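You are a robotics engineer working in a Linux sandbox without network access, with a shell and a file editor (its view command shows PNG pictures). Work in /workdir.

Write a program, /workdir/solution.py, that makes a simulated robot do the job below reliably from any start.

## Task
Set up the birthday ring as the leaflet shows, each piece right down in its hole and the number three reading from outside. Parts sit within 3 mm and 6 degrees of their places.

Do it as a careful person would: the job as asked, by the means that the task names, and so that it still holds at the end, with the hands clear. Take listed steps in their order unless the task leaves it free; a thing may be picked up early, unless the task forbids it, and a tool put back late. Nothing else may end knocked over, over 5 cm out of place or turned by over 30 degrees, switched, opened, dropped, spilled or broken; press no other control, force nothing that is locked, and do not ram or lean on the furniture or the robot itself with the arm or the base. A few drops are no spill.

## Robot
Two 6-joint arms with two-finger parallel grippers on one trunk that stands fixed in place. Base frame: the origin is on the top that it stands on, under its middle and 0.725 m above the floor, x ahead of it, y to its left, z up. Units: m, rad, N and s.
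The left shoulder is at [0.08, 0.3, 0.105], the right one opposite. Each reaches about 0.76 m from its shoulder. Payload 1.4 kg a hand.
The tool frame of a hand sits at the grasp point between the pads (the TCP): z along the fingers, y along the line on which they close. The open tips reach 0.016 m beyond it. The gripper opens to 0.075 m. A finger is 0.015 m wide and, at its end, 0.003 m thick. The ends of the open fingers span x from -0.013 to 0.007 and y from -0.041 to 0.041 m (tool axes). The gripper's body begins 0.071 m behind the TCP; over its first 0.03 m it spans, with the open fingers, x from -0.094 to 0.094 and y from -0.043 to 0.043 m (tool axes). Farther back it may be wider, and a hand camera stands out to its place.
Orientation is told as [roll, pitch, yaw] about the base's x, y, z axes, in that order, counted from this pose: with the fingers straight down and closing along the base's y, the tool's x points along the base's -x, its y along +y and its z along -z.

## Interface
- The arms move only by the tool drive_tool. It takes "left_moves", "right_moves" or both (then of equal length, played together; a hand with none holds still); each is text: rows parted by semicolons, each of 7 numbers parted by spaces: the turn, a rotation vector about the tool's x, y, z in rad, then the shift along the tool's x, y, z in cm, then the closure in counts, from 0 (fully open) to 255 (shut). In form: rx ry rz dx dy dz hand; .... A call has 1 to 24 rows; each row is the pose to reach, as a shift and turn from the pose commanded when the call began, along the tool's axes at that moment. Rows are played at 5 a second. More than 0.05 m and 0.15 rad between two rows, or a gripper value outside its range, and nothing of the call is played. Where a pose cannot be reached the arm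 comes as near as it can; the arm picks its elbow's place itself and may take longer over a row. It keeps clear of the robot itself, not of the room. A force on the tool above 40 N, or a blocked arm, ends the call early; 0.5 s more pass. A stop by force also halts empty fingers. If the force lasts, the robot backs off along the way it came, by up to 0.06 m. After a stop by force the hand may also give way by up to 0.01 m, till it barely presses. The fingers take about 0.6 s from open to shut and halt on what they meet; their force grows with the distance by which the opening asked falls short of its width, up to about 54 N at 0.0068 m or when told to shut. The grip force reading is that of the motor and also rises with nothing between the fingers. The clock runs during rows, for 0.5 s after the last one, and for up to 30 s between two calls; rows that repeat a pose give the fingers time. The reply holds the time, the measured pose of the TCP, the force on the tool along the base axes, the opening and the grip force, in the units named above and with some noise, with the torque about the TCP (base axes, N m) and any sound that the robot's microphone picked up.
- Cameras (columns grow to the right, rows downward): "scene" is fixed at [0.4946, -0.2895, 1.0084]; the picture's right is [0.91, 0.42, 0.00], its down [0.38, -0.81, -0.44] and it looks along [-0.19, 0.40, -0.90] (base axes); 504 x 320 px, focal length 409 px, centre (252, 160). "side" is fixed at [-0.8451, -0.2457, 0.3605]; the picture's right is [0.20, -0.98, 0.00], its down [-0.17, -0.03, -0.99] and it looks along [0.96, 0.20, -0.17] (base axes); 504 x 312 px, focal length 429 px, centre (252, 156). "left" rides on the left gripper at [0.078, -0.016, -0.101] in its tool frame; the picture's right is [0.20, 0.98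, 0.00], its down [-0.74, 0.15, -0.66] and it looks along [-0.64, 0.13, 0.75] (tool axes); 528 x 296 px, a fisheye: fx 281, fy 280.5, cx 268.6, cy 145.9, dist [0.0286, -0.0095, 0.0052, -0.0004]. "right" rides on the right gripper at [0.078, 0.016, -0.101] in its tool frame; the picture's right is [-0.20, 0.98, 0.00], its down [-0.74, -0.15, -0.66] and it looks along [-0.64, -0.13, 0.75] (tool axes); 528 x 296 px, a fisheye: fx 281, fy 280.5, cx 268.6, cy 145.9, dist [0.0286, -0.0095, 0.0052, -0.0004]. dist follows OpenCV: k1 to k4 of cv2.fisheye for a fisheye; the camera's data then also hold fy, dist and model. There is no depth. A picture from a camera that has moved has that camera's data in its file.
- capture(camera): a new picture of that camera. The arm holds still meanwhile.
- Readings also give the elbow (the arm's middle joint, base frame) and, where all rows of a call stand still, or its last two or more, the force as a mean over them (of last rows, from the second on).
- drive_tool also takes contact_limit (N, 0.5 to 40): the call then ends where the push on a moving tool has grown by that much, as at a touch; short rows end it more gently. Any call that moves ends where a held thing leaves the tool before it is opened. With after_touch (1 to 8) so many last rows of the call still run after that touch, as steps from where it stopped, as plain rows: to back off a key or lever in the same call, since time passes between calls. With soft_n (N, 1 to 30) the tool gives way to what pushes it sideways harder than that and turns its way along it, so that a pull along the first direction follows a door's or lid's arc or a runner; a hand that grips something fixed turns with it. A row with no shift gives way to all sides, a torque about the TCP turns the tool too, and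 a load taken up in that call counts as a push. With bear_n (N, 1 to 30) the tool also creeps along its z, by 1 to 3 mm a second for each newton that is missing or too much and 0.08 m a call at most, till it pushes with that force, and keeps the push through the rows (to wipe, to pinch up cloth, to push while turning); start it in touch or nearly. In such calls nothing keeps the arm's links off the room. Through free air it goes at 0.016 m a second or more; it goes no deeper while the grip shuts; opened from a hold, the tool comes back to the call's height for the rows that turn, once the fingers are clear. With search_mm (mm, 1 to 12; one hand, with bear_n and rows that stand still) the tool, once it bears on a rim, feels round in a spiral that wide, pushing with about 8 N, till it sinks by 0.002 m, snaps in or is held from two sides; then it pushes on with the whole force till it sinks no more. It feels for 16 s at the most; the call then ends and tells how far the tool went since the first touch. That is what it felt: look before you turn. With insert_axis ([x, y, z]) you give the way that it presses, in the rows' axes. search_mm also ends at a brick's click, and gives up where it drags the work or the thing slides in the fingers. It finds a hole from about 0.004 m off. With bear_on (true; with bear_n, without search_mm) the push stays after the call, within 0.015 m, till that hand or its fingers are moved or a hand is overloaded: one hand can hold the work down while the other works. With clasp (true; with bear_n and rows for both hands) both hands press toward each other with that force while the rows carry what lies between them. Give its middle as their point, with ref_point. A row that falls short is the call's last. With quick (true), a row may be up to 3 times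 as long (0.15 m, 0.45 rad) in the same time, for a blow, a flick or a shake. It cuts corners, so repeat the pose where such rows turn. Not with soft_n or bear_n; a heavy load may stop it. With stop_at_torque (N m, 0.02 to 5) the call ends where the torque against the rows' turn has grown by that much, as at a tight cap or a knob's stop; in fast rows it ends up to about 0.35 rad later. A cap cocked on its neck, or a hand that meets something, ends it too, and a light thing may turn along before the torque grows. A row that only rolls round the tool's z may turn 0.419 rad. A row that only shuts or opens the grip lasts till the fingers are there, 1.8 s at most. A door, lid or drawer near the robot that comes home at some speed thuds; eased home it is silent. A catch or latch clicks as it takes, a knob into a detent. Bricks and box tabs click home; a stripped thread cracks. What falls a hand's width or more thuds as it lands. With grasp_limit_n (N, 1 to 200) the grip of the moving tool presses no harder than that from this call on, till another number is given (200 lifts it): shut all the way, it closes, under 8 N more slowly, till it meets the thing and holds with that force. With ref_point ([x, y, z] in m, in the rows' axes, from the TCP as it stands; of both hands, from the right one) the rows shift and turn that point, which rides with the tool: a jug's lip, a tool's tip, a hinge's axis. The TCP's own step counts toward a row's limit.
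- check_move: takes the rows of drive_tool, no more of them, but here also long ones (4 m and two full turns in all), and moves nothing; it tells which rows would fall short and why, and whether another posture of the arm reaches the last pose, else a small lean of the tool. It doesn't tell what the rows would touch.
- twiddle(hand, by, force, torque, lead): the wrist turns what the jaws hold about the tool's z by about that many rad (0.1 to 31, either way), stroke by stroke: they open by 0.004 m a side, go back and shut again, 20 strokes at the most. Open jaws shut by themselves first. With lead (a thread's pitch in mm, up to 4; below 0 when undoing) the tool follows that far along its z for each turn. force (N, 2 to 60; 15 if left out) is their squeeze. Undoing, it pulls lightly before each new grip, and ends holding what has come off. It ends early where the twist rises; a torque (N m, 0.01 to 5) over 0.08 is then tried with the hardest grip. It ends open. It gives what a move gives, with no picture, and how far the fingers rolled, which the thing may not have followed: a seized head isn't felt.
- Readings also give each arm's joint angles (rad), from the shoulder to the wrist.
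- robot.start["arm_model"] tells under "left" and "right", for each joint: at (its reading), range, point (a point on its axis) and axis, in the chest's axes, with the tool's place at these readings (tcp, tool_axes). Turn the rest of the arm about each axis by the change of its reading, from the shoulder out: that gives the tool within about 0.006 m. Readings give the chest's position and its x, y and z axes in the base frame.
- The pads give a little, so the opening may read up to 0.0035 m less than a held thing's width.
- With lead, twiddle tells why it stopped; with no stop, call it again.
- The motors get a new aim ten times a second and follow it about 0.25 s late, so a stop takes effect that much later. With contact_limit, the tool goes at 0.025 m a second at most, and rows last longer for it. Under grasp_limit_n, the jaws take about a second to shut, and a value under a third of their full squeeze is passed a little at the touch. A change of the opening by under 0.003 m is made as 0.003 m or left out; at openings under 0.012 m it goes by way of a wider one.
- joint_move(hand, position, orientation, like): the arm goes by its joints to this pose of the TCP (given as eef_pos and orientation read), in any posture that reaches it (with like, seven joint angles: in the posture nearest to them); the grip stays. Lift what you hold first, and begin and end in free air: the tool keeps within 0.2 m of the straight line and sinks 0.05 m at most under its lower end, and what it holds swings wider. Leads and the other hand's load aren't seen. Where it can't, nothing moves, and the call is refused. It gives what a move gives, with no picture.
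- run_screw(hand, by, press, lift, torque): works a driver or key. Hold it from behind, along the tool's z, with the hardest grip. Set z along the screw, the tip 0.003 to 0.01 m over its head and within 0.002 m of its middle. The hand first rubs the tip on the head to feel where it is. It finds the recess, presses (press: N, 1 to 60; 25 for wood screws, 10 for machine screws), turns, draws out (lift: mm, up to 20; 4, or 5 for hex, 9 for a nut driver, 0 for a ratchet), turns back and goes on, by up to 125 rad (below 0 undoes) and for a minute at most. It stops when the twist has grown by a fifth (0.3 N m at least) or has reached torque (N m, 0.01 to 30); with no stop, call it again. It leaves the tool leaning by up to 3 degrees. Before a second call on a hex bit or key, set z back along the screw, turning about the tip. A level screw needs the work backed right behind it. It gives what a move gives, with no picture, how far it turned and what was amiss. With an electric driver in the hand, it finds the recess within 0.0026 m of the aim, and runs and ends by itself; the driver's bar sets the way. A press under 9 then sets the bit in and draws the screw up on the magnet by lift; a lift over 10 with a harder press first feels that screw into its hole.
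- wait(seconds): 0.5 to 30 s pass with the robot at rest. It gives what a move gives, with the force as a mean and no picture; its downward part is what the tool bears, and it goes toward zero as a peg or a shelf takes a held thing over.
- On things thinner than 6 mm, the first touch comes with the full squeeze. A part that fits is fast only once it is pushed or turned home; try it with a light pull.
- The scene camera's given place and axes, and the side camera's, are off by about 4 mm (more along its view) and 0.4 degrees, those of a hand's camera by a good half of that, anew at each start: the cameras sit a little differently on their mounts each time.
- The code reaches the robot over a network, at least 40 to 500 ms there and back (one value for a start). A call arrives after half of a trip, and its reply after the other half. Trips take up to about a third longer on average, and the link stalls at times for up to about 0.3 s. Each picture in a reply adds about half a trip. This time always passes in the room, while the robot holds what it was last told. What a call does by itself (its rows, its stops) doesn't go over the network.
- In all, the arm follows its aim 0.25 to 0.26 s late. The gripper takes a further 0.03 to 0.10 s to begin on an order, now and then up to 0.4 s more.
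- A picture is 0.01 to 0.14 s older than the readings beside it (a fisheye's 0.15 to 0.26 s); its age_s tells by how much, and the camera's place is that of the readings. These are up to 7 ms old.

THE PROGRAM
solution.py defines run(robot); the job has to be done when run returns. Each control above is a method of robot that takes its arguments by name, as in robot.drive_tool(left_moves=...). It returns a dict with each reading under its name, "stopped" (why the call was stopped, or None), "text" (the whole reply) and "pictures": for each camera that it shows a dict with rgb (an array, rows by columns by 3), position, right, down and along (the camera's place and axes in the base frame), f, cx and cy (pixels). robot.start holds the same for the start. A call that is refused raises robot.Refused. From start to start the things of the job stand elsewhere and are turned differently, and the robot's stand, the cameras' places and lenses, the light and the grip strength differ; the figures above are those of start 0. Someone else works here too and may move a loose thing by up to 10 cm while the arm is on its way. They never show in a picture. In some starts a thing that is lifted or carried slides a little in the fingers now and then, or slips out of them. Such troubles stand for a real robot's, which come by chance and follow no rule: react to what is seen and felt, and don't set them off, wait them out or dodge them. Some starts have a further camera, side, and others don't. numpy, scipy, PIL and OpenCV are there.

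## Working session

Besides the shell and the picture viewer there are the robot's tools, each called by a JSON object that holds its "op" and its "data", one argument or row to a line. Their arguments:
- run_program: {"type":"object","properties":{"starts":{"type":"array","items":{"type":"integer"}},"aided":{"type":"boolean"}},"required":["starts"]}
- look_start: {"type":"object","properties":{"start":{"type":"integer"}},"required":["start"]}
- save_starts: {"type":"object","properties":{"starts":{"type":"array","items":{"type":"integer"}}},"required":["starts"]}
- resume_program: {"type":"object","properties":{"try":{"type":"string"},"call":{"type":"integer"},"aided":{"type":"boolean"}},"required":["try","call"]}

Start 0 reads:
time: 0.0
left_eef_pos: [0.3989, 0.296, 0.13]
left_orientation: [-0.01, -0.005, 0.009]
left_ft_force: [-1.9, -0.4, -0.4]
left_wrist_torque: [-0.01, 0.0, -0.04]
left_gripper_width: 0.0751
left_finger_force: 0.1
left_joint angles: [0.005, 0.433, 0.0, 1.274, 1.428, 1.56, 0.012]
left_elbow: [0.191, 0.2989, 0.3452]
right_eef_pos: [0.3801, -0.4096, 0.1308]
right_orientation: [-0.007, -0.005, 0.011]
right_ft_force: [-0.8, -0.2, -0.5]
right_wrist_torque: [-0.02, -0.03, 0.03]
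right_gripper_width: 0.0751
right_finger_force: 0.1
right_joint angles: [-0.288, 0.419, 0.0, 1.293, 1.422, 1.576, -0.3]
right_elbow: [0.1821, -0.336, 0.346]
chest position: [0.0, -0.0001, 0.1051]
chest axes: [[1.0, 0.0, 0.0], [0.0, 1.0, 0.0], [0.0, 0.0, 1.0]]
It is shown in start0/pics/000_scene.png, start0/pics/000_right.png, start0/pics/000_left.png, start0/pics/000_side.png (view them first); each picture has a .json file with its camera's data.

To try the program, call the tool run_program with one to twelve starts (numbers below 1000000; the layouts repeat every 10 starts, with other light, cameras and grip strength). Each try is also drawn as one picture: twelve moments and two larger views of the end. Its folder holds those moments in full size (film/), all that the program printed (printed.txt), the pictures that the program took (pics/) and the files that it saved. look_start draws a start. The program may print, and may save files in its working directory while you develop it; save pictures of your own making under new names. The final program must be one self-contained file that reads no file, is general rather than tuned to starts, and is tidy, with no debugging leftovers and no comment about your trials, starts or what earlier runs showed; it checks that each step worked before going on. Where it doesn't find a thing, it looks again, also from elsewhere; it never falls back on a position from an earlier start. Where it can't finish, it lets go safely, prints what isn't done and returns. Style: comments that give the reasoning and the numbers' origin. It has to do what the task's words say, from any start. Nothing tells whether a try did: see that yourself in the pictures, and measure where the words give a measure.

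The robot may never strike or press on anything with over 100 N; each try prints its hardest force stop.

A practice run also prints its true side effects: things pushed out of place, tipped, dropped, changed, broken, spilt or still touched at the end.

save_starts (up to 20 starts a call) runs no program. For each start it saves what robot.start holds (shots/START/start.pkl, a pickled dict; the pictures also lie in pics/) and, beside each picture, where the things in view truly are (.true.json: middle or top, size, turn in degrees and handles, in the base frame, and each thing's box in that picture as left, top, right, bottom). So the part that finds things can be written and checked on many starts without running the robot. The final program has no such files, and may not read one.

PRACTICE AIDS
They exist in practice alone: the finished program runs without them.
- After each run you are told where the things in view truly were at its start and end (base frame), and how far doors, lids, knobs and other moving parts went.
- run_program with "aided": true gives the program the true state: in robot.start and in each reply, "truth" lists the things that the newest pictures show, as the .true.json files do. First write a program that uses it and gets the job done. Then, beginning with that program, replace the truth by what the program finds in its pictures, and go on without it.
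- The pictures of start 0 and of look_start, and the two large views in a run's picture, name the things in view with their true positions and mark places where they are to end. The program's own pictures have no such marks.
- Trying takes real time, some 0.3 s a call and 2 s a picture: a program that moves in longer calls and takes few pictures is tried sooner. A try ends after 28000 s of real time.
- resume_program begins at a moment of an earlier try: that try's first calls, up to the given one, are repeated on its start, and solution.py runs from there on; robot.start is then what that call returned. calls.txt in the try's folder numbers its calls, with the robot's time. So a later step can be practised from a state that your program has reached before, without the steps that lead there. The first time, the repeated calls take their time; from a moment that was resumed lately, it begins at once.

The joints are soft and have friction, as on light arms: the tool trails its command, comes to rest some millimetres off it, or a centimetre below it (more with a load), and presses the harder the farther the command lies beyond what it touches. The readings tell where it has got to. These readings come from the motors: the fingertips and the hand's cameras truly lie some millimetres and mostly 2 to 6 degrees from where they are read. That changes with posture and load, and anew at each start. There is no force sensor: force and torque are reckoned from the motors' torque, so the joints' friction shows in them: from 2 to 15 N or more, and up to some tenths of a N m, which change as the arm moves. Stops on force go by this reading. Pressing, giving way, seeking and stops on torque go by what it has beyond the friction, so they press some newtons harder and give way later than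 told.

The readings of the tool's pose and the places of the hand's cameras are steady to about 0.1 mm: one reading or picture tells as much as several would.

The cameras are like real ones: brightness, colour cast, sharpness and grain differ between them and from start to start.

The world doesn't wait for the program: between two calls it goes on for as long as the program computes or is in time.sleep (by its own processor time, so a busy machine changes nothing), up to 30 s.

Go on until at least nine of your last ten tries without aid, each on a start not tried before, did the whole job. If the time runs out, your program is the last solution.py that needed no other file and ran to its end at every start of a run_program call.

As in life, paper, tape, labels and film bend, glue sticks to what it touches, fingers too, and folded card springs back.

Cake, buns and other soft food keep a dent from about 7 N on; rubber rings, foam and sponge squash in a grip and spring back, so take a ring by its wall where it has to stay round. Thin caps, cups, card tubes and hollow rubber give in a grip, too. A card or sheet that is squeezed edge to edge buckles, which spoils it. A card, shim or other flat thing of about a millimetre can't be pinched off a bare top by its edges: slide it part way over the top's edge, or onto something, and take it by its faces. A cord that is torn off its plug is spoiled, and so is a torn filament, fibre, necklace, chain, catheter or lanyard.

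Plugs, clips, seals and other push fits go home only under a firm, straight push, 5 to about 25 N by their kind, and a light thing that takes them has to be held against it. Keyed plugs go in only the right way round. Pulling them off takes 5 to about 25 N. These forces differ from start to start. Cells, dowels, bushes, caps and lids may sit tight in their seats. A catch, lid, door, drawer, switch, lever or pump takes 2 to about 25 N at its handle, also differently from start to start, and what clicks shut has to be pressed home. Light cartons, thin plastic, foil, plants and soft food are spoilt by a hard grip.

```bash
cd /workdir; ls -laR . | head -60; cat start0/pics/*.json; nproc; free -g; python3 -c "import cv2, scipy, numpy; print(cv2.__version__, scipy.__version__, numpy.__version__)"; pip list 2>/dev/null
```

```text
.:
total 16
drwxr-xr-x  4 agent agent 4096 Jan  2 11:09 .
drwxr-xr-x 22 root  root  4096 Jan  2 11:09 ..
drwxr-xr-x  2 agent agent 4096 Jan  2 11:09 pics
drwxr-xr-x  3 agent agent 4096 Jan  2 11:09 start0

./pics:
total 8
drwxr-xr-x 2 agent agent 4096 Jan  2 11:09 .
drwxr-xr-x 4 agent agent 4096 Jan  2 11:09 ..

./start0:
total 12
drwxr-xr-x 3 agent agent 4096 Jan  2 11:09 .
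drwxr-xr-x 4 agent agent 4096 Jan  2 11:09 ..
drwxr-xr-x 2 agent agent 4096 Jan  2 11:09 pics

./start0/pics:
total 1068
drwxr-xr-x 2 agent agent   4096 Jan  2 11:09 .
drwxr-xr-x 3 agent agent   4096 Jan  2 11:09 ..
-rw-r--r-- 1 agent agent    275 Jan  1  1970 000_left.json
-rw-r--r-- 1 agent agent 235058 Jan  1  1970 000_left.png
-rw-r--r-- 1 agent agent    278 Jan  1  1970 000_right.json
-rw-r--r-- 1 agent agent 222245 Jan  1  1970 000_right.png
-rw-r--r-- 1 agent agent    197 Jan  1  1970 000_scene.json
-rw-r--r-- 1 agent agent 291728 Jan  1  1970 000_scene.png
-rw-r--r-- 1 agent agent    200 Jan  1  1970 000_side.json
-rw-r--r-- 1 agent agent 310819 Jan  1  1970 000_side.png
{"position": [0.3203, 0.2803, 0.2311], "right": [-0.2105, 0.9775, -0.0107], "down": [0.7338, 0.1653, 0.6589], "along": [0.646, 0.1308, -0.7521], "f": 281.0, "cx": 268.6, "cy": 145.9, "fy": 280.5, "dist": [0.0286, -0.0095, 0.0052, -0.0004], "model": "fisheye", "age_s": 0.212}{"position": [0.3013, -0.3934, 0.2316], "right": [0.1925, 0.9812, -0.0051], "down": [0.7364, -0.1411, 0.6616], "along": [0.6486, -0.1311, -0.7498], "f": 281.0, "cx": 268.6, "cy": 145.9, "fy": 280.5, "dist": [0.0286, -0.0095, 0.0052, -0.0004], "model": "fisheye", "age_s": 0.203}{"position": [0.4946, -0.2895, 1.0084], "right": [0.9065, 0.4222, 0.0], "down": [0.379, -0.8139, -0.4404], "along": [-0.1859, 0.3992, -0.8978], "f": 408.8, "cx": 252.0, "cy": 160.0, "age_s": 0.037}{"position": [-0.8451, -0.2457, 0.3605], "right": [0.2035, -0.9791, 0.0], "down": [-0.1677, -0.0349, -0.9852], "along": [0.9646, 0.2005, -0.1713], "f": 428.6, "cx": 252.0, "cy": 156.0, "age_s": 0.046}2
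               total        used        free      shared  buff/cache   available
Mem:               3           0           3           0           0           3
Swap:              0           0           0
4.12.0 1.16.1 2.3.5
```

View /workdir/start0/pics/000_scene.png

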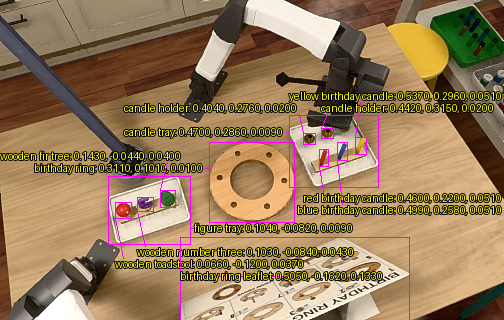

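View /workdir/start0/pics/000_right.png

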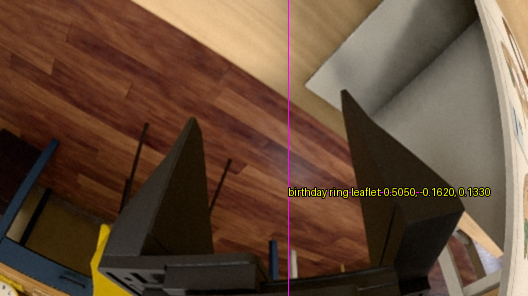

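View /workdir/start0/pics/000_left.png

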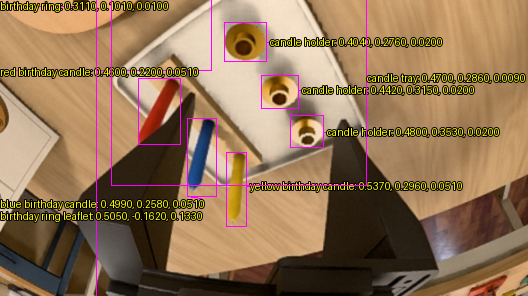

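View /workdir/start0/pics/000_side.png

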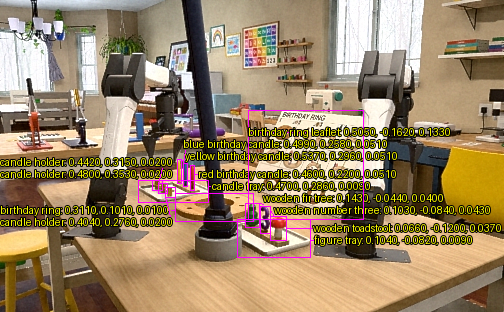

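{"op": "save_starts", "data": {
  "starts": [0,1,2,3,4,5,6,7,8,9,10,11,12,13,14,15,16,17,18,19]
}}

```text
shots/0: start.pkl, pics/000_scene.true.json, pics/000_right.true.json, pics/000_left.true.json, pics/000_side.true.json
shots/1: start.pkl, pics/000_scene.true.json, pics/000_right.true.json, pics/000_left.true.json, pics/000_side.true.json
shots/2: start.pkl, pics/000_scene.true.json, pics/000_right.true.json, pics/000_left.true.json, pics/000_side.true.json
shots/3: start.pkl, pics/000_scene.true.json, pics/000_right.true.json, pics/000_left.true.json, pics/000_side.true.json
shots/4: start.pkl, pics/000_scene.true.json, pics/000_right.true.json, pics/000_left.true.json, pics/000_side.true.json
shots/5: start.pkl, pics/000_scene.true.json, pics/000_right.true.json, pics/000_left.true.json, pics/000_side.true.json
shots/6: start.pkl, pics/000_scene.true.json, pics/000_right.true.json, pics/000_left.true.json, pics/000_side.true.json
shots/7: start.pkl, pics/000_scene.true.json, pics/000_right.true.json, pics/000_left.true.json, pics/000_side.true.json
shots/8: start.pkl, pics/000_scene.true.json, pics/000_right.true.json, pics/000_left.true.json, pics/000_side.true.json
start 9: the simulator could not run this start; take another
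shots/10: start.pkl, pics/000_scene.true.json, pics/000_right.true.json, pics/000_left.true.json, pics/000_side.true.json
shots/11: start.pkl, pics/000_scene.true.json, pics/000_right.true.json, pics/000_left.true.json, pics/000_side.true.json
shots/12: start.pkl, pics/000_scene.true.json, pics/000_right.true.json, pics/000_left.true.json, pics/000_side.true.json
shots/13: start.pkl, pics/000_scene.true.json, pics/000_right.true.json, pics/000_left.true.json, pics/000_side.true.json
shots/14: start.pkl, pics/000_scene.true.json, pics/000_right.true.json, pics/000_left.true.json, pics/000_side.true.json
shots/15: start.pkl, pics/000_scene.true.json, pics/000_right.true.json, pics/000_left.true.json, pics/000_side.true.json
shots/16: start.pkl, pics/000_scene.true.json, pics/000_right.true.json, pics/000_left.true.json, pics/000_side.true.json
shots/17: start.pkl, pics/000_scene.true.json, pics/000_right.true.json, pics/000_left.true.json, pics/000_side.true.json
start 18: the simulator could not run this start; take another
shots/19: start.pkl, pics/000_scene.true.json, pics/000_right.true.json, pics/000_left.true.json, pics/000_side.true.json
```

{"op": "look_start", "data": {
  "start": 1
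}}

```text
time: 0.0
left_eef_pos: [0.3994, 0.2968, 0.1298]
left_orientation: [-0.007, -0.007, 0.007]
left_ft_force: [-0.2, -0.1, -0.6]
left_wrist_torque: [-0.02, -0.01, 0.02]
left_gripper_width: 0.0751
left_finger_force: 0.0
left_joint angles: [0.005, 0.433, 0.0, 1.276, 1.426, 1.564, 0.012]
left_elbow: [0.1911, 0.2991, 0.345]
right_eef_pos: [0.3802, -0.407, 0.1304]
right_orientation: [0.003, -0.009, -0.009]
right_ft_force: [-1.2, -0.4, -1.2]
right_wrist_torque: [0.02, 0.0, -0.01]
right_gripper_width: 0.0751
right_finger_force: 0.1
right_joint angles: [-0.29, 0.417, 0.0, 1.295, 1.422, 1.566, -0.281]
right_elbow: [0.1819, -0.3362, 0.3459]
chest position: [0.0001, 0.0001, 0.1051]
chest axes: [[1.0, 0.0, 0.0], [0.0, 1.0, 0.0], [0.0, 0.0, 1.0]]
pictures: runs/002_start1/pics/000_scene.png, runs/002_start1/pics/000_right.png, runs/002_start1/pics/000_left.png, runs/002_start1/pics/000_side.png
```

```bash
cd /workdir; for f in shots/0/pics/*.true.json; do echo $f; cat $f; echo; done; python3 -c "
import pickle
d=pickle.load(open('shots/0/start.pkl','rb'))
for k,v in d.items():
    if k=='pictures':
        for c,p in v.items(): print(c,{a:(b if a!='rgb' else b.shape) for a,b in p.items()})
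    else: print(k,repr(v))
"
```

```text
shots/0/pics/000_left.true.json
{"time_s": 0.0, "things": [{"name": "birthday ring", "centre": [0.311, 0.101, 0.01], "size": [0.224, 0.223, 0.019], "yaw": -128.0, "tilt": 0, "foot_top_z": [0.0, 0.019], "box": [-54, -179, 211, 70]}, {"name": "candle holder", "centre": [0.48, 0.353, 0.02], "size": [0.032, 0.032, 0.029], "yaw": -45.0, "tilt": 0, "foot_top_z": [0.005, 0.034], "box": [290, 115, 323, 147]}, {"name": "red birthday candle", "centre": [0.46, 0.22, 0.051], "size": [0.012, 0.012, 0.092], "yaw": -45.0, "tilt": 0, "foot_top_z": [0.005, 0.097], "box": [138, 78, 180, 144]}, {"name": "candle holder", "centre": [0.442, 0.315, 0.02], "size": [0.032, 0.032, 0.029], "yaw": -45.0, "tilt": 0, "foot_top_z": [0.005, 0.034], "box": [261, 75, 298, 108]}, {"name": "yellow birthday candle", "centre": [0.537, 0.296, 0.051], "size": [0.012, 0.012, 0.092], "yaw": -45.0, "tilt": 0, "foot_top_z": [0.005, 0.097], "box": [226, 152, 246, 226]}, {"name": "candle holder", "centre": [0.404, 0.276, 0.02], "size": [0.032, 0.032, 0.029], "yaw": -45.0, "tilt": 0, "foot_top_z": [0.005, 0.034], "box": [224, 22, 266, 61]}, {"name": "blue birthday candle", "centre": [0.499, 0.258, 0.051], "size": [0.012, 0.012, 0.092], "yaw": -45.0, "tilt": 0, "foot_top_z": [0.005, 0.097], "box": [187, 118, 216, 196]}, {"name": "wooden number three", "centre": [0.103, -0.084, 0.043], "size": [0.036, 0.016, 0.076], "yaw": -136.0, "tilt": 0, "foot_top_z": [0.005, 0.081]}, {"name": "wooden fir tree", "centre": [0.143, -0.044, 0.04], "size": [0.036, 0.036, 0.069], "yaw": -136.0, "tilt": 0, "foot_top_z": [0.005, 0.074]}, {"name": "wooden toadstool", "centre": [0.066, -0.12, 0.037], "size": [0.036, 0.036, 0.063], "yaw": -136.0, "tilt": 0, "foot_top_z": [0.005, 0.068]}, {"name": "candle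 tray", "centre": [0.47, 0.286, 0.009], "size": [0.19, 0.19, 0.017], "yaw": -135.0, "tilt": 0, "foot_top_z": [0.0, 0.017], "box": [111, -32, 366, 185]}, {"name": "birthday ring leaflet", "centre": [0.505, -0.162, 0.133], "size": [0.42, 0.193, 0.265], "yaw": -133.0, "tilt": 0, "foot_top_z": [0.0, 0.265], "box": [-47, -20, 96, 363]}, {"name": "figure tray", "centre": [0.104, -0.082, 0.009], "size": [0.19, 0.13, 0.017], "yaw": -136.0, "tilt": 0, "foot_top_z": [0.0, 0.017]}]}
shots/0/pics/000_right.true.json
{"time_s": 0.0, "things": [{"name": "birthday ring", "centre": [0.311, 0.101, 0.01], "size": [0.224, 0.223, 0.019], "yaw": -128.0, "tilt": 0, "foot_top_z": [0.0, 0.019]}, {"name": "candle holder", "centre": [0.48, 0.353, 0.02], "size": [0.032, 0.032, 0.029], "yaw": -45.0, "tilt": 0, "foot_top_z": [0.005, 0.034]}, {"name": "red birthday candle", "centre": [0.46, 0.22, 0.051], "size": [0.012, 0.012, 0.092], "yaw": -45.0, "tilt": 0, "foot_top_z": [0.005, 0.097]}, {"name": "candle holder", "centre": [0.442, 0.315, 0.02], "size": [0.032, 0.032, 0.029], "yaw": -45.0, "tilt": 0, "foot_top_z": [0.005, 0.034]}, {"name": "yellow birthday candle", "centre": [0.537, 0.296, 0.051], "size": [0.012, 0.012, 0.092], "yaw": -45.0, "tilt": 0, "foot_top_z": [0.005, 0.097]}, {"name": "candle holder", "centre": [0.404, 0.276, 0.02], "size": [0.032, 0.032, 0.029], "yaw": -45.0, "tilt": 0, "foot_top_z": [0.005, 0.034]}, {"name": "blue birthday candle", "centre": [0.499, 0.258, 0.051], "size": [0.012, 0.012, 0.092], "yaw": -45.0, "tilt": 0, "foot_top_z": [0.005, 0.097]}, {"name": "wooden number three", "centre": [0.103, -0.084, 0.043], "size": [0.036, 0.016, 0.076], "yaw": -136.0, "tilt": 0, "foot_top_z": [0.005, 0.081]}, {"name": "wooden fir tree", "centre": [0.143, -0.044, 0.04], "size": [0.036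, 0.036, 0.069], "yaw": -136.0, "tilt": 0, "foot_top_z": [0.005, 0.074]}, {"name": "wooden toadstool", "centre": [0.066, -0.12, 0.037], "size": [0.036, 0.036, 0.063], "yaw": -136.0, "tilt": 0, "foot_top_z": [0.005, 0.068]}, {"name": "candle tray", "centre": [0.47, 0.286, 0.009], "size": [0.19, 0.19, 0.017], "yaw": -135.0, "tilt": 0, "foot_top_z": [0.0, 0.017]}, {"name": "birthday ring leaflet", "centre": [0.505, -0.162, 0.133], "size": [0.42, 0.193, 0.265], "yaw": -133.0, "tilt": 0, "foot_top_z": [0.0, 0.265], "box": [288, -94, 557, 474]}, {"name": "figure tray", "centre": [0.104, -0.082, 0.009], "size": [0.19, 0.13, 0.017], "yaw": -136.0, "tilt": 0, "foot_top_z": [0.0, 0.017]}]}
shots/0/pics/000_scene.true.json
{"time_s": 0.0, "things": [{"name": "birthday ring", "centre": [0.311, 0.101, 0.01], "size": [0.224, 0.223, 0.019], "yaw": -128.0, "tilt": 0, "foot_top_z": [0.0, 0.019], "box": [209, 142, 294, 222]}, {"name": "candle holder", "centre": [0.48, 0.353, 0.02], "size": [0.032, 0.032, 0.029], "yaw": -45.0, "tilt": 0, "foot_top_z": [0.005, 0.034]}, {"name": "red birthday candle", "centre": [0.46, 0.22, 0.051], "size": [0.012, 0.012, 0.092], "yaw": -45.0, "tilt": 0, "foot_top_z": [0.005, 0.097], "box": [319, 149, 328, 166]}, {"name": "candle holder", "centre": [0.442, 0.315, 0.02], "size": [0.032, 0.032, 0.029], "yaw": -45.0, "tilt": 0, "foot_top_z": [0.005, 0.034], "box": [321, 128, 333, 138]}, {"name": "yellow birthday candle", "centre": [0.537, 0.296, 0.051], "size": [0.012, 0.012, 0.092], "yaw": -45.0, "tilt": 0, "foot_top_z": [0.005, 0.097], "box": [355, 137, 366, 154]}, {"name": "candle holder", "centre": [0.404, 0.276, 0.02], "size": [0.032, 0.032, 0.029], "yaw": -45.0, "tilt": 0, "foot_top_z": [0.005, 0.034], "box": [303, 133, 315, 144]}, {"name": "blue birthday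 candle", "centre": [0.499, 0.258, 0.051], "size": [0.012, 0.012, 0.092], "yaw": -45.0, "tilt": 0, "foot_top_z": [0.005, 0.097], "box": [337, 142, 347, 160]}, {"name": "wooden number three", "centre": [0.103, -0.084, 0.043], "size": [0.036, 0.016, 0.076], "yaw": -136.0, "tilt": 0, "foot_top_z": [0.005, 0.081], "box": [137, 197, 153, 211]}, {"name": "wooden fir tree", "centre": [0.143, -0.044, 0.04], "size": [0.036, 0.036, 0.069], "yaw": -136.0, "tilt": 0, "foot_top_z": [0.005, 0.074], "box": [160, 190, 175, 207]}, {"name": "wooden toadstool", "centre": [0.066, -0.12, 0.037], "size": [0.036, 0.036, 0.063], "yaw": -136.0, "tilt": 0, "foot_top_z": [0.005, 0.068], "box": [115, 202, 131, 218]}, {"name": "candle tray", "centre": [0.47, 0.286, 0.009], "size": [0.19, 0.19, 0.017], "yaw": -135.0, "tilt": 0, "foot_top_z": [0.0, 0.017], "box": [289, 115, 378, 187]}, {"name": "birthday ring leaflet", "centre": [0.505, -0.162, 0.133], "size": [0.42, 0.193, 0.265], "yaw": -133.0, "tilt": 0, "foot_top_z": [0.0, 0.265], "box": [180, 237, 409, 320]}, {"name": "figure tray", "centre": [0.104, -0.082, 0.009], "size": [0.19, 0.13, 0.017], "yaw": -136.0, "tilt": 0, "foot_top_z": [0.0, 0.017], "box": [108, 176, 190, 244]}]}
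shots/0/pics/000_side.true.json
{"time_s": 0.0, "things": [{"name": "birthday ring", "centre": [0.311, 0.101, 0.01], "size": [0.224, 0.223, 0.019], "yaw": -128.0, "tilt": 0, "foot_top_z": [0.0, 0.019], "box": [175, 193, 253, 221]}, {"name": "candle holder", "centre": [0.48, 0.353, 0.02], "size": [0.032, 0.032, 0.029], "yaw": -45.0, "tilt": 0, "foot_top_z": [0.005, 0.034], "box": [152, 180, 162, 190]}, {"name": "red birthday candle", "centre": [0.46, 0.22, 0.051], "size": [0.012, 0.012, 0.092], "yaw": -45.0, "tilt": 0, "foot_top_z": [0.005, 0.097], "box": [190, 165, 194, 190]}, {"name": "candle holder", "centre": [0.442, 0.315, 0.02], "size": [0.032, 0.032, 0.029], "yaw": -45.0, "tilt": 0, "foot_top_z": [0.005, 0.034], "box": [158, 183, 167, 193]}, {"name": "yellow birthday candle", "centre": [0.537, 0.296, 0.051], "size": [0.012, 0.012, 0.092], "yaw": -45.0, "tilt": 0, "foot_top_z": [0.005, 0.097], "box": [177, 159, 181, 183]}, {"name": "candle holder", "centre": [0.404, 0.276, 0.02], "size": [0.032, 0.032, 0.029], "yaw": -45.0, "tilt": 0, "foot_top_z": [0.005, 0.034], "box": [165, 187, 175, 197]}, {"name": "blue birthday candle", "centre": [0.499, 0.258, 0.051], "size": [0.012, 0.012, 0.092], "yaw": -45.0, "tilt": 0, "foot_top_z": [0.005, 0.097], "box": [183, 163, 187, 186]}, {"name": "wooden number three", "centre": [0.103, -0.084, 0.043], "size": [0.036, 0.016, 0.076], "yaw": -136.0, "tilt": 0, "foot_top_z": [0.005, 0.081], "box": [260, 206, 270, 233]}, {"name": "wooden fir tree", "centre": [0.143, -0.044, 0.04], "size": [0.036, 0.036, 0.069], "yaw": -136.0, "tilt": 0, "foot_top_z": [0.005, 0.074], "box": [245, 203, 259, 227]}, {"name": "wooden toadstool", "centre": [0.066, -0.12, 0.037], "size": [0.036, 0.036, 0.063], "yaw": -136.0, "tilt": 0, "foot_top_z": [0.005, 0.068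], "box": [270, 216, 286, 240]}, {"name": "candle tray", "centre": [0.47, 0.286, 0.009], "size": [0.19, 0.19, 0.017], "yaw": -135.0, "tilt": 0, "foot_top_z": [0.0, 0.017], "box": [138, 180, 208, 202]}, {"name": "birthday ring leaflet", "centre": [0.505, -0.162, 0.133], "size": [0.42, 0.193, 0.265], "yaw": -133.0, "tilt": 0, "foot_top_z": [0.0, 0.265], "box": [248, 110, 363, 219]}, {"name": "figure tray", "centre": [0.104, -0.082, 0.009], "size": [0.19, 0.13, 0.017], "yaw": -136.0, "tilt": 0, "foot_top_z": [0.0, 0.017], "box": [237, 219, 310, 257]}]}
stopped None
text 'time: 0.0\nleft_eef_pos: [0.3989, 0.296, 0.13]\nleft_orientation: [-0.01, -0.005, 0.009]\nleft_ft_force: [-1.9, -0.4, -0.4]\nleft_wrist_torque: [-0.01, 0.0, -0.04]\nleft_gripper_width: 0.0751\nleft_finger_force: 0.1\nleft_joint angles: [0.005, 0.433, 0.0, 1.274, 1.428, 1.56, 0.012]\nleft_elbow: [0.191, 0.2989, 0.3452]\nright_eef_pos: [0.3801, -0.4096, 0.1308]\nright_orientation: [-0.007, -0.005, 0.011]\nright_ft_force: [-0.8, -0.2, -0.5]\nright_wrist_torque: [-0.02, -0.03, 0.03]\nright_gripper_width: 0.0751\nright_finger_force: 0.1\nright_joint angles: [-0.288, 0.419, 0.0, 1.293, 1.422, 1.576, -0.3]\nright_elbow: [0.1821, -0.336, 0.346]\nchest position: [0.0, -0.0001, 0.1051]\nchest axes: [[1.0, 0.0, 0.0], [0.0, 1.0, 0.0], [0.0, 0.0, 1.0]]'
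time 0.0
left_eef_pos [0.3989, 0.296, 0.13]
left_orientation [-0.01, -0.005, 0.009]
left_ft_force [-1.9, -0.4, -0.4]
left_wrist_torque [-0.01, 0.0, -0.04]
left_gripper_width 0.0751
left_finger_force 0.1
left_joint angles [0.005, 0.433, 0.0, 1.274, 1.428, 1.56, 0.012]
left_elbow [0.191, 0.2989, 0.3452]
right_eef_pos [0.3801, -0.4096, 0.1308]
right_orientation [-0.007, -0.005, 0.011]
right_ft_force [-0.8, -0.2, -0.5]
right_wrist_torque [-0.02, -0.03, 0.03]
right_gripper_width 0.0751
right_finger_force 0.1
right_joint angles [-0.288, 0.419, 0.0, 1.293, 1.422, 1.576, -0.3]
right_elbow [0.1821, -0.336, 0.346]
chest position [0.0, -0.0001, 0.1051]
chest axes [[1.0, 0.0, 0.0], [0.0, 1.0, 0.0], [0.0, 0.0, 1.0]]
scene {'position': array([ 0.4946, -0.2895,  1.0084]), 'right': array([0.9065, 0.4222, 0.    ]), 'down': array([ 0.379 , -0.8139, -0.4404]), 'along': array([-0.1859,  0.3992, -0.8978]), 'f': 408.8, 'cx': 252.0, 'cy': 160.0, 'age_s': 0.037, 'rgb': (320, 504, 3)}
right {'position': array([ 0.3013, -0.3934,  0.2316]), 'right': array([ 0.1925,  0.9812, -0.0051]), 'down': array([ 0.7364, -0.1411,  0.6616]), 'along': array([ 0.6486, -0.1311, -0.7498]), 'f': 281.0, 'cx': 268.6, 'cy': 145.9, 'fy': 280.5, 'dist': array([ 0.0286, -0.0095,  0.0052, -0.0004]), 'model': 'fisheye', 'age_s': 0.203, 'rgb': (296, 528, 3)}
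left {'position': array([0.3203, 0.2803, 0.2311]), 'right': array([-0.2105,  0.9775, -0.0107]), 'down': array([0.7338, 0.1653, 0.6589]), 'along': array([ 0.646 ,  0.1308, -0.7521]), 'f': 281.0, 'cx': 268.6, 'cy': 145.9, 'fy': 280.5, 'dist': array([ 0.0286, -0.0095,  0.0052, -0.0004]), 'model': 'fisheye', 'age_s': 0.212, 'rgb': (296, 528, 3)}
side {'position': array([-0.8451, -0.2457,  0.3605]), 'right': array([ 0.2035, -0.9791,  0.    ]), 'down': array([-0.1677, -0.0349, -0.9852]), 'along': array([ 0.9646,  0.2005, -0.1713]), 'f': 428.6, 'cx': 252.0, 'cy': 156.0, 'age_s': 0.046, 'rgb': (312, 504, 3)}
arm_model {'left': {'at': [0.00489, 0.43284, 0.0, 1.27479, 1.42838, 1.5598, 0.01292], 'range': [[-2.58309, 3.01942], [-1.53589, 2.05949], [0.0, 0.0], [0.03491, 3.05433], [-1.53589, 1.53589], [0.03491, 3.10669], [-2.05949, 2.05949]], 'point': [[0.06, 0.3, -0.0409], [0.08, 0.2999, 0.0], [0.08, 0.2999, 0.0], [0.1907, 0.2993, 0.2397], [0.4416, 0.2981, 0.2657], [0.4815, 0.298, 0.1919], [0.4422, 0.2978, 0.1564]], 'axis': [[0.0, 0.0, -1.0], [0.0049, 1.0, 0.0], [0.0, 0.0, 0.0], [0.0049, 1.0, 0.0], [0.0049, 1.0, 0.0], [1.0, -0.0049, 0.0054], [-0.0054, 0.0111, 0.9999]], 'slides': [False, False, False, False, False, False, False], 'tcp': [0.3989, 0.296, 0.0252], 'tool_axes': [[-1.0, -0.008, -0.0053], [-0.0079, 0.9999, -0.0111], [0.0054, -0.0111, -0.9999]]}, 'right': {'at': [-0.2885, 0.41801, 0.0, 1.29381, 1.42209, 1.57638, -0.29932], 'range': [[-2.58309, 3.01942], [-1.53589, 2.05949], [0.0, 0.0], [0.03491, 3.05433], [-1.53589, 1.53589], [0.03491, 3.10669], [-2.05949, 2.05949]], 'point': [[0.06, -0.3, -0.0409], [0.0792, -0.3057, 0.0], [0.0792, -0.3057, 0.0], [0.1819, -0.3362, 0.2413], [0.4226, -0.4076, 0.2663], [0.461, -0.419, 0.1926], [0.4233, -0.408, 0.157]], 'axis': [[0.0, 0.0, 1.0],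 [0.2845, 0.9587, 0.0], [0.0, 0.0, 0.0], [0.2845, 0.9587, 0.0], [0.2845, 0.9587, 0.0], [-0.9587, 0.2845, -0.0077], [0.0058, -0.0076, -1.0]], 'slides': [False, False, False, False, False, False, False], 'tcp': [0.3801, -0.4095, 0.0257], 'tool_axes': [[-0.9999, -0.0109, -0.0057], [-0.0109, 0.9999, -0.0077], [0.0058, -0.0076, -1.0]]}}
```

```bash
cd /workdir; mkdir -p v dev; cat > dev/mont.py <<'E'
import cv2, numpy as np, sys
def mont(files, out, cols=3, scale=1.0, labels=True):
    ims=[]
    for f in files:
        im=cv2.imread(f) if isinstance(f,str) else f
        if im is None: im=np.zeros((296,504,3),np.uint8)
        im=cv2.resize(im,None,fx=scale,fy=scale,interpolation=cv2.INTER_CUBIC)
        if labels and isinstance(f,str): cv2.putText(im,f[-32:],(3,14),0,0.45,(255,255,0),1)
        ims.append(im)
    H=max(i.shape[0] for i in ims); W=max(i.shape[1] for i in ims)
    rows=(len(ims)+cols-1)//cols
    M=np.zeros((rows*H,cols*W,3),np.uint8)
    for k,i in enumerate(ims):
        M[k//cols*H:k//cols*H+i.shape[0],k%cols*W:k%cols*W+i.shape[1]]=i
    cv2.imwrite(out,M)
if __name__=='__main__':
    mont(sys.argv[4:],sys.argv[1],int(sys.argv[2]),float(sys.argv[3]))
E
python3 dev/mont.py v/a.png 3 1.2 shots/{0,1,2,3,4,5,6,7,8,19,10,11}/pics/000_scene.png
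python3 dev/mont.py v/b.png 3 1.2 shots/{0,1,2,3,4,5,6,7,8,19,10,11}/pics/000_side.png
python3 - <<'E'
import json,glob
for s in [0,1,2,3,4,5,6,7,8,19,10,11,12]:
    d=json.load(open(f'shots/{s}/pics/000_scene.true.json'))
    print(s)
    for t in sorted(d['things'],key=lambda t:t['name']): print('   ',t['name'],t['centre'],t['size'],t['yaw'],t['foot_top_z'])
E
```

```text
0
    birthday ring [0.311, 0.101, 0.01] [0.224, 0.223, 0.019] -128.0 [0.0, 0.019]
    birthday ring leaflet [0.505, -0.162, 0.133] [0.42, 0.193, 0.265] -133.0 [0.0, 0.265]
    blue birthday candle [0.499, 0.258, 0.051] [0.012, 0.012, 0.092] -45.0 [0.005, 0.097]
    candle holder [0.48, 0.353, 0.02] [0.032, 0.032, 0.029] -45.0 [0.005, 0.034]
    candle holder [0.442, 0.315, 0.02] [0.032, 0.032, 0.029] -45.0 [0.005, 0.034]
    candle holder [0.404, 0.276, 0.02] [0.032, 0.032, 0.029] -45.0 [0.005, 0.034]
    candle tray [0.47, 0.286, 0.009] [0.19, 0.19, 0.017] -135.0 [0.0, 0.017]
    figure tray [0.104, -0.082, 0.009] [0.19, 0.13, 0.017] -136.0 [0.0, 0.017]
    red birthday candle [0.46, 0.22, 0.051] [0.012, 0.012, 0.092] -45.0 [0.005, 0.097]
    wooden fir tree [0.143, -0.044, 0.04] [0.036, 0.036, 0.069] -136.0 [0.005, 0.074]
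    wooden number three [0.103, -0.084, 0.043] [0.036, 0.016, 0.076] -136.0 [0.005, 0.081]
    wooden toadstool [0.066, -0.12, 0.037] [0.036, 0.036, 0.063] -136.0 [0.005, 0.068]
    yellow birthday candle [0.537, 0.296, 0.051] [0.012, 0.012, 0.092] -45.0 [0.005, 0.097]
1
    birthday ring [0.308, 0.127, 0.01] [0.224, 0.223, 0.019] -140.0 [0.0, 0.019]
    birthday ring leaflet [0.487, -0.151, 0.133] [0.42, 0.193, 0.265] -133.0 [0.0, 0.265]
    blue birthday candle [0.534, 0.293, 0.051] [0.012, 0.012, 0.092] -45.0 [0.005, 0.097]
    candle holder [0.515, 0.388, 0.02] [0.032, 0.032, 0.029] -45.0 [0.005, 0.034]
    candle holder [0.477, 0.35, 0.02] [0.032, 0.032, 0.029] -45.0 [0.005, 0.034]
    candle holder [0.439, 0.312, 0.02] [0.032, 0.032, 0.029] -45.0 [0.005, 0.034]
    candle tray [0.506, 0.322, 0.009] [0.19, 0.19, 0.017] -135.0 [0.0, 0.017]
    figure tray [0.138, -0.046, 0.009] [0.19, 0.13, 0.017] -135.0 [0.0, 0.017]
    red birthday candle [0.496, 0.255, 0.051] [0.012, 0.012, 0.092] -45.0 [0.005, 0.097]
    wooden fir tree [0.176, -0.008, 0.04] [0.036, 0.036, 0.069] -135.0 [0.005, 0.074]
    wooden number three [0.137, -0.047, 0.043] [0.036, 0.016, 0.076] -135.0 [0.005, 0.081]
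    wooden toadstool [0.1, -0.084, 0.037] [0.036, 0.036, 0.063] -135.0 [0.005, 0.068]
    yellow birthday candle [0.572, 0.332, 0.051] [0.012, 0.012, 0.092] -45.0 [0.005, 0.097]
2
    birthday ring [0.257, 0.083, 0.01] [0.224, 0.223, 0.019] -135.0 [0.0, 0.019]
    birthday ring leaflet [0.57, -0.084, 0.133] [0.42, 0.193, 0.265] -130.0 [0.0, 0.265]
    blue birthday candle [0.502, 0.272, 0.051] [0.012, 0.012, 0.092] -31.0 [0.005, 0.097]
    candle holder [0.461, 0.359, 0.02] [0.032, 0.032, 0.029] -31.0 [0.005, 0.034]
    candle holder [0.433, 0.313, 0.02] [0.032, 0.032, 0.029] -31.0 [0.005, 0.034]
    candle holder [0.405, 0.266, 0.02] [0.032, 0.032, 0.029] -31.0 [0.005, 0.034]
    candle tray [0.467, 0.292, 0.009] [0.19, 0.19, 0.017] -121.0 [0.0, 0.017]
    figure tray [0.109, -0.086, 0.009] [0.19, 0.13, 0.017] -134.0 [0.0, 0.017]
    red birthday candle [0.474, 0.225, 0.051] [0.012, 0.012, 0.092] -31.0 [0.005, 0.097]
    wooden fir tree [0.147, -0.047, 0.04] [0.036, 0.036, 0.069] -134.0 [0.005, 0.074]
    wooden number three [0.108, -0.087, 0.043] [0.036, 0.016, 0.076] -134.0 [0.005, 0.081]
    wooden toadstool [0.071, -0.125, 0.037] [0.036, 0.036, 0.063] -134.0 [0.005, 0.068]
    yellow birthday candle [0.529, 0.318, 0.051] [0.012, 0.012, 0.092] -31.0 [0.005, 0.097]
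3
    birthday ring [0.287, 0.081, 0.01] [0.224, 0.223, 0.019] -133.0 [0.0, 0.019]
    birthday ring leaflet [0.56, -0.089, 0.133] [0.42, 0.193, 0.265] -132.0 [0.0, 0.265]
    blue birthday candle [0.491, 0.254, 0.051] [0.012, 0.012, 0.092] -51.0 [0.005, 0.097]
    candle holder [0.482, 0.351, 0.02] [0.032, 0.032, 0.029] -51.0 [0.005, 0.034]
    candle holder [0.44, 0.317, 0.02] [0.032, 0.032, 0.029] -51.0 [0.005, 0.034]
    candle holder [0.398, 0.283, 0.02] [0.032, 0.032, 0.029] -51.0 [0.005, 0.034]
    candle tray [0.465, 0.286, 0.009] [0.19, 0.19, 0.017] -141.0 [0.0, 0.017]
    figure tray [0.111, -0.081, 0.009] [0.19, 0.13, 0.017] -128.0 [0.0, 0.017]
    red birthday candle [0.448, 0.221, 0.051] [0.012, 0.012, 0.092] -51.0 [0.005, 0.097]
    wooden fir tree [0.144, -0.039, 0.04] [0.036, 0.036, 0.069] -128.0 [0.005, 0.074]
    wooden number three [0.11, -0.083, 0.043] [0.036, 0.016, 0.076] -128.0 [0.005, 0.081]
    wooden toadstool [0.078, -0.124, 0.037] [0.036, 0.036, 0.063] -128.0 [0.005, 0.068]
    yellow birthday candle [0.533, 0.288, 0.051] [0.012, 0.012, 0.092] -51.0 [0.005, 0.097]
4
    birthday ring [0.276, -0.212, 0.01] [0.224, 0.223, 0.019] -90.0 [0.0, 0.019]
    birthday ring leaflet [0.607, -0.171, 0.133] [0.42, 0.193, 0.265] -91.0 [0.0, 0.265]
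    blue birthday candle [0.311, 0.098, 0.051] [0.012, 0.012, 0.092] 1.0 [0.005, 0.097]
    candle holder [0.23, 0.15, 0.02] [0.032, 0.032, 0.029] 1.0 [0.005, 0.034]
    candle holder [0.232, 0.096, 0.02] [0.032, 0.032, 0.029] 1.0 [0.005, 0.034]
    candle holder [0.233, 0.042, 0.02] [0.032, 0.032, 0.029] 1.0 [0.005, 0.034]
    candle tray [0.272, 0.097, 0.009] [0.19, 0.19, 0.017] -89.0 [0.0, 0.017]
    figure tray [0.289, -0.441, 0.009] [0.19, 0.13, 0.017] -87.0 [0.0, 0.017]
    red birthday candle [0.313, 0.044, 0.051] [0.012, 0.012, 0.092] 1.0 [0.005, 0.097]
    wooden fir tree [0.286, -0.387, 0.04] [0.036, 0.036, 0.069] -87.0 [0.005, 0.074]
    wooden number three [0.289, -0.443, 0.043] [0.036, 0.016, 0.076] -87.0 [0.005, 0.081]
    wooden toadstool [0.292, -0.495, 0.037] [0.036, 0.036, 0.063] -87.0 [0.005, 0.068]
    yellow birthday candle [0.31, 0.152, 0.051] [0.012, 0.012, 0.092] 1.0 [0.005, 0.097]
5
    birthday ring [0.347, 0.14, 0.01] [0.224, 0.223, 0.019] -134.0 [0.0, 0.019]
    birthday ring leaflet [0.495, -0.165, 0.133] [0.42, 0.193, 0.265] -128.0 [0.0, 0.265]
    blue birthday candle [0.532, 0.304, 0.051] [0.012, 0.012, 0.092] -46.0 [0.005, 0.097]
    candle holder [0.515, 0.398, 0.02] [0.032, 0.032, 0.029] -46.0 [0.005, 0.034]
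    candle holder [0.476, 0.361, 0.02] [0.032, 0.032, 0.029] -46.0 [0.005, 0.034]
    candle holder [0.438, 0.323, 0.02] [0.032, 0.032, 0.029] -46.0 [0.005, 0.034]
    candle tray [0.504, 0.332, 0.009] [0.19, 0.19, 0.017] -136.0 [0.0, 0.017]
    figure tray [0.124, -0.074, 0.009] [0.19, 0.13, 0.017] -138.0 [0.0, 0.017]
    red birthday candle [0.494, 0.266, 0.051] [0.012, 0.012, 0.092] -46.0 [0.005, 0.097]
    wooden fir tree [0.164, -0.038, 0.04] [0.036, 0.036, 0.069] -138.0 [0.005, 0.074]
    wooden number three [0.122, -0.076, 0.043] [0.036, 0.016, 0.076] -138.0 [0.005, 0.081]
    wooden toadstool [0.084, -0.111, 0.037] [0.036, 0.036, 0.063] -138.0 [0.005, 0.068]
    yellow birthday candle [0.571, 0.341, 0.051] [0.012, 0.012, 0.092] -46.0 [0.005, 0.097]
6
    birthday ring [0.293, 0.098, 0.01] [0.224, 0.223, 0.019] -140.0 [0.0, 0.019]
    birthday ring leaflet [0.563, -0.09, 0.133] [0.42, 0.193, 0.265] -131.0 [0.0, 0.265]
    blue birthday candle [0.498, 0.256, 0.051] [0.012, 0.012, 0.092] -36.0 [0.005, 0.097]
    candle holder [0.464, 0.347, 0.02] [0.032, 0.032, 0.029] -36.0 [0.005, 0.034]
    candle holder [0.432, 0.303, 0.02] [0.032, 0.032, 0.029] -36.0 [0.005, 0.034]
    candle holder [0.401, 0.259, 0.02] [0.032, 0.032, 0.029] -36.0 [0.005, 0.034]
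    candle tray [0.465, 0.279, 0.009] [0.19, 0.19, 0.017] -126.0 [0.0, 0.017]
    figure tray [0.1, -0.087, 0.009] [0.19, 0.13, 0.017] -138.0 [0.0, 0.017]
    red birthday candle [0.466, 0.212, 0.051] [0.012, 0.012, 0.092] -36.0 [0.005, 0.097]
    wooden fir tree [0.14, -0.051, 0.04] [0.036, 0.036, 0.069] -138.0 [0.005, 0.074]
    wooden number three [0.099, -0.089, 0.043] [0.036, 0.016, 0.076] -138.0 [0.005, 0.081]
    wooden toadstool [0.06, -0.124, 0.037] [0.036, 0.036, 0.063] -138.0 [0.005, 0.068]
    yellow birthday candle [0.529, 0.3, 0.051] [0.012, 0.012, 0.092] -36.0 [0.005, 0.097]
7
    birthday ring [0.332, 0.14, 0.01] [0.224, 0.223, 0.019] -140.0 [0.0, 0.019]
    birthday ring leaflet [0.508, -0.179, 0.133] [0.42, 0.193, 0.265] -137.0 [0.0, 0.265]
    blue birthday candle [0.538, 0.304, 0.051] [0.012, 0.012, 0.092] -47.0 [0.005, 0.097]
    candle holder [0.523, 0.4, 0.02] [0.032, 0.032, 0.029] -47.0 [0.005, 0.034]
    candle holder [0.483, 0.363, 0.02] [0.032, 0.032, 0.029] -47.0 [0.005, 0.034]
    candle holder [0.444, 0.326, 0.02] [0.032, 0.032, 0.029] -47.0 [0.005, 0.034]
    candle tray [0.511, 0.334, 0.009] [0.19, 0.19, 0.017] -137.0 [0.0, 0.017]
    figure tray [0.124, -0.073, 0.009] [0.19, 0.13, 0.017] -144.0 [0.0, 0.017]
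    red birthday candle [0.498, 0.268, 0.051] [0.012, 0.012, 0.092] -47.0 [0.005, 0.097]
    wooden fir tree [0.167, -0.041, 0.04] [0.036, 0.036, 0.069] -144.0 [0.005, 0.074]
    wooden number three [0.122, -0.074, 0.043] [0.036, 0.016, 0.076] -144.0 [0.005, 0.081]
    wooden toadstool [0.08, -0.104, 0.037] [0.036, 0.036, 0.063] -144.0 [0.005, 0.068]
    yellow birthday candle [0.577, 0.341, 0.051] [0.012, 0.012, 0.092] -47.0 [0.005, 0.097]
8
    birthday ring [0.3, 0.118, 0.01] [0.224, 0.223, 0.019] -138.0 [0.0, 0.019]
    birthday ring leaflet [0.495, -0.188, 0.133] [0.42, 0.193, 0.265] -134.0 [0.0, 0.265]
    blue birthday candle [0.503, 0.269, 0.051] [0.012, 0.012, 0.092] -37.0 [0.005, 0.097]
    candle holder [0.471, 0.36, 0.02] [0.032, 0.032, 0.029] -37.0 [0.005, 0.034]
    candle holder [0.439, 0.317, 0.02] [0.032, 0.032, 0.029] -37.0 [0.005, 0.034]
    candle holder [0.407, 0.274, 0.02] [0.032, 0.032, 0.029] -37.0 [0.005, 0.034]
    candle tray [0.471, 0.293, 0.009] [0.19, 0.19, 0.017] -127.0 [0.0, 0.017]
    figure tray [0.116, -0.082, 0.009] [0.19, 0.13, 0.017] -136.0 [0.0, 0.017]
    red birthday candle [0.471, 0.226, 0.051] [0.012, 0.012, 0.092] -37.0 [0.005, 0.097]
    wooden fir tree [0.155, -0.044, 0.04] [0.036, 0.036, 0.069] -136.0 [0.005, 0.074]
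    wooden number three [0.114, -0.083, 0.043] [0.036, 0.016, 0.076] -136.0 [0.005, 0.081]
    wooden toadstool [0.077, -0.119, 0.037] [0.036, 0.036, 0.063] -136.0 [0.005, 0.068]
    yellow birthday candle [0.535, 0.312, 0.051] [0.012, 0.012, 0.092] -37.0 [0.005, 0.097]
19
    birthday ring [0.291, 0.114, 0.01] [0.224, 0.223, 0.019] -123.0 [0.0, 0.019]
    birthday ring leaflet [0.496, -0.145, 0.133] [0.42, 0.193, 0.265] -145.0 [0.0, 0.265]
    blue birthday candle [0.496, 0.267, 0.051] [0.012, 0.012, 0.092] -42.0 [0.005, 0.097]
    candle holder [0.472, 0.361, 0.02] [0.032, 0.032, 0.029] -42.0 [0.005, 0.034]
    candle holder [0.436, 0.32, 0.02] [0.032, 0.032, 0.029] -42.0 [0.005, 0.034]
    candle holder [0.4, 0.28, 0.02] [0.032, 0.032, 0.029] -42.0 [0.005, 0.034]
    candle tray [0.466, 0.294, 0.009] [0.19, 0.19, 0.017] -132.0 [0.0, 0.017]
    figure tray [0.108, -0.076, 0.009] [0.19, 0.13, 0.017] -135.0 [0.0, 0.017]
    red birthday candle [0.46, 0.227, 0.051] [0.012, 0.012, 0.092] -42.0 [0.005, 0.097]
    wooden fir tree [0.146, -0.038, 0.04] [0.036, 0.036, 0.069] -135.0 [0.005, 0.074]
    wooden number three [0.106, -0.078, 0.043] [0.036, 0.016, 0.076] -135.0 [0.005, 0.081]
    wooden toadstool [0.069, -0.114, 0.037] [0.036, 0.036, 0.063] -135.0 [0.005, 0.068]
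    yellow birthday candle [0.532, 0.307, 0.051] [0.012, 0.012, 0.092] -42.0 [0.005, 0.097]
10
    birthday ring [0.311, 0.101, 0.01] [0.224, 0.223, 0.019] -128.0 [0.0, 0.019]
    birthday ring leaflet [0.505, -0.162, 0.133] [0.42, 0.193, 0.265] -133.0 [0.0, 0.265]
    blue birthday candle [0.499, 0.258, 0.051] [0.012, 0.012, 0.092] -45.0 [0.005, 0.097]
    candle holder [0.48, 0.353, 0.02] [0.032, 0.032, 0.029] -45.0 [0.005, 0.034]
    candle holder [0.442, 0.315, 0.02] [0.032, 0.032, 0.029] -45.0 [0.005, 0.034]
    candle holder [0.404, 0.276, 0.02] [0.032, 0.032, 0.029] -45.0 [0.005, 0.034]
    candle tray [0.47, 0.286, 0.009] [0.19, 0.19, 0.017] -135.0 [0.0, 0.017]
    figure tray [0.104, -0.082, 0.009] [0.19, 0.13, 0.017] -136.0 [0.0, 0.017]
    red birthday candle [0.46, 0.22, 0.051] [0.012, 0.012, 0.092] -45.0 [0.005, 0.097]
    wooden fir tree [0.143, -0.044, 0.04] [0.036, 0.036, 0.069] -136.0 [0.005, 0.074]
    wooden number three [0.103, -0.084, 0.043] [0.036, 0.016, 0.076] -136.0 [0.005, 0.081]
    wooden toadstool [0.066, -0.12, 0.037] [0.036, 0.036, 0.063] -136.0 [0.005, 0.068]
    yellow birthday candle [0.537, 0.296, 0.051] [0.012, 0.012, 0.092] -45.0 [0.005, 0.097]
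11
    birthday ring [0.308, 0.127, 0.01] [0.224, 0.223, 0.019] -140.0 [0.0, 0.019]
    birthday ring leaflet [0.487, -0.151, 0.133] [0.42, 0.193, 0.265] -133.0 [0.0, 0.265]
    blue birthday candle [0.534, 0.293, 0.051] [0.012, 0.012, 0.092] -45.0 [0.005, 0.097]
    candle holder [0.515, 0.388, 0.02] [0.032, 0.032, 0.029] -45.0 [0.005, 0.034]
    candle holder [0.477, 0.35, 0.02] [0.032, 0.032, 0.029] -45.0 [0.005, 0.034]
    candle holder [0.439, 0.312, 0.02] [0.032, 0.032, 0.029] -45.0 [0.005, 0.034]
    candle tray [0.506, 0.322, 0.009] [0.19, 0.19, 0.017] -135.0 [0.0, 0.017]
    figure tray [0.138, -0.046, 0.009] [0.19, 0.13, 0.017] -135.0 [0.0, 0.017]
    red birthday candle [0.496, 0.255, 0.051] [0.012, 0.012, 0.092] -45.0 [0.005, 0.097]
    wooden fir tree [0.176, -0.008, 0.04] [0.036, 0.036, 0.069] -135.0 [0.005, 0.074]
    wooden number three [0.137, -0.047, 0.043] [0.036, 0.016, 0.076] -135.0 [0.005, 0.081]
    wooden toadstool [0.1, -0.084, 0.037] [0.036, 0.036, 0.063] -135.0 [0.005, 0.068]
    yellow birthday candle [0.572, 0.332, 0.051] [0.012, 0.012, 0.092] -45.0 [0.005, 0.097]
12
    birthday ring [0.257, 0.083, 0.01] [0.224, 0.223, 0.019] -135.0 [0.0, 0.019]
    birthday ring leaflet [0.57, -0.084, 0.133] [0.42, 0.193, 0.265] -130.0 [0.0, 0.265]
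    blue birthday candle [0.502, 0.272, 0.051] [0.012, 0.012, 0.092] -31.0 [0.005, 0.097]
    candle holder [0.461, 0.359, 0.02] [0.032, 0.032, 0.029] -31.0 [0.005, 0.034]
    candle holder [0.433, 0.313, 0.02] [0.032, 0.032, 0.029] -31.0 [0.005, 0.034]
    candle holder [0.405, 0.266, 0.02] [0.032, 0.032, 0.029] -31.0 [0.005, 0.034]
    candle tray [0.467, 0.292, 0.009] [0.19, 0.19, 0.017] -121.0 [0.0, 0.017]
    figure tray [0.109, -0.086, 0.009] [0.19, 0.13, 0.017] -134.0 [0.0, 0.017]
    red birthday candle [0.474, 0.225, 0.051] [0.012, 0.012, 0.092] -31.0 [0.005, 0.097]
    wooden fir tree [0.147, -0.047, 0.04] [0.036, 0.036, 0.069] -134.0 [0.005, 0.074]
    wooden number three [0.108, -0.087, 0.043] [0.036, 0.016, 0.076] -134.0 [0.005, 0.081]
    wooden toadstool [0.071, -0.125, 0.037] [0.036, 0.036, 0.063] -134.0 [0.005, 0.068]
    yellow birthday candle [0.529, 0.318, 0.051] [0.012, 0.012, 0.092] -31.0 [0.005, 0.097]
```

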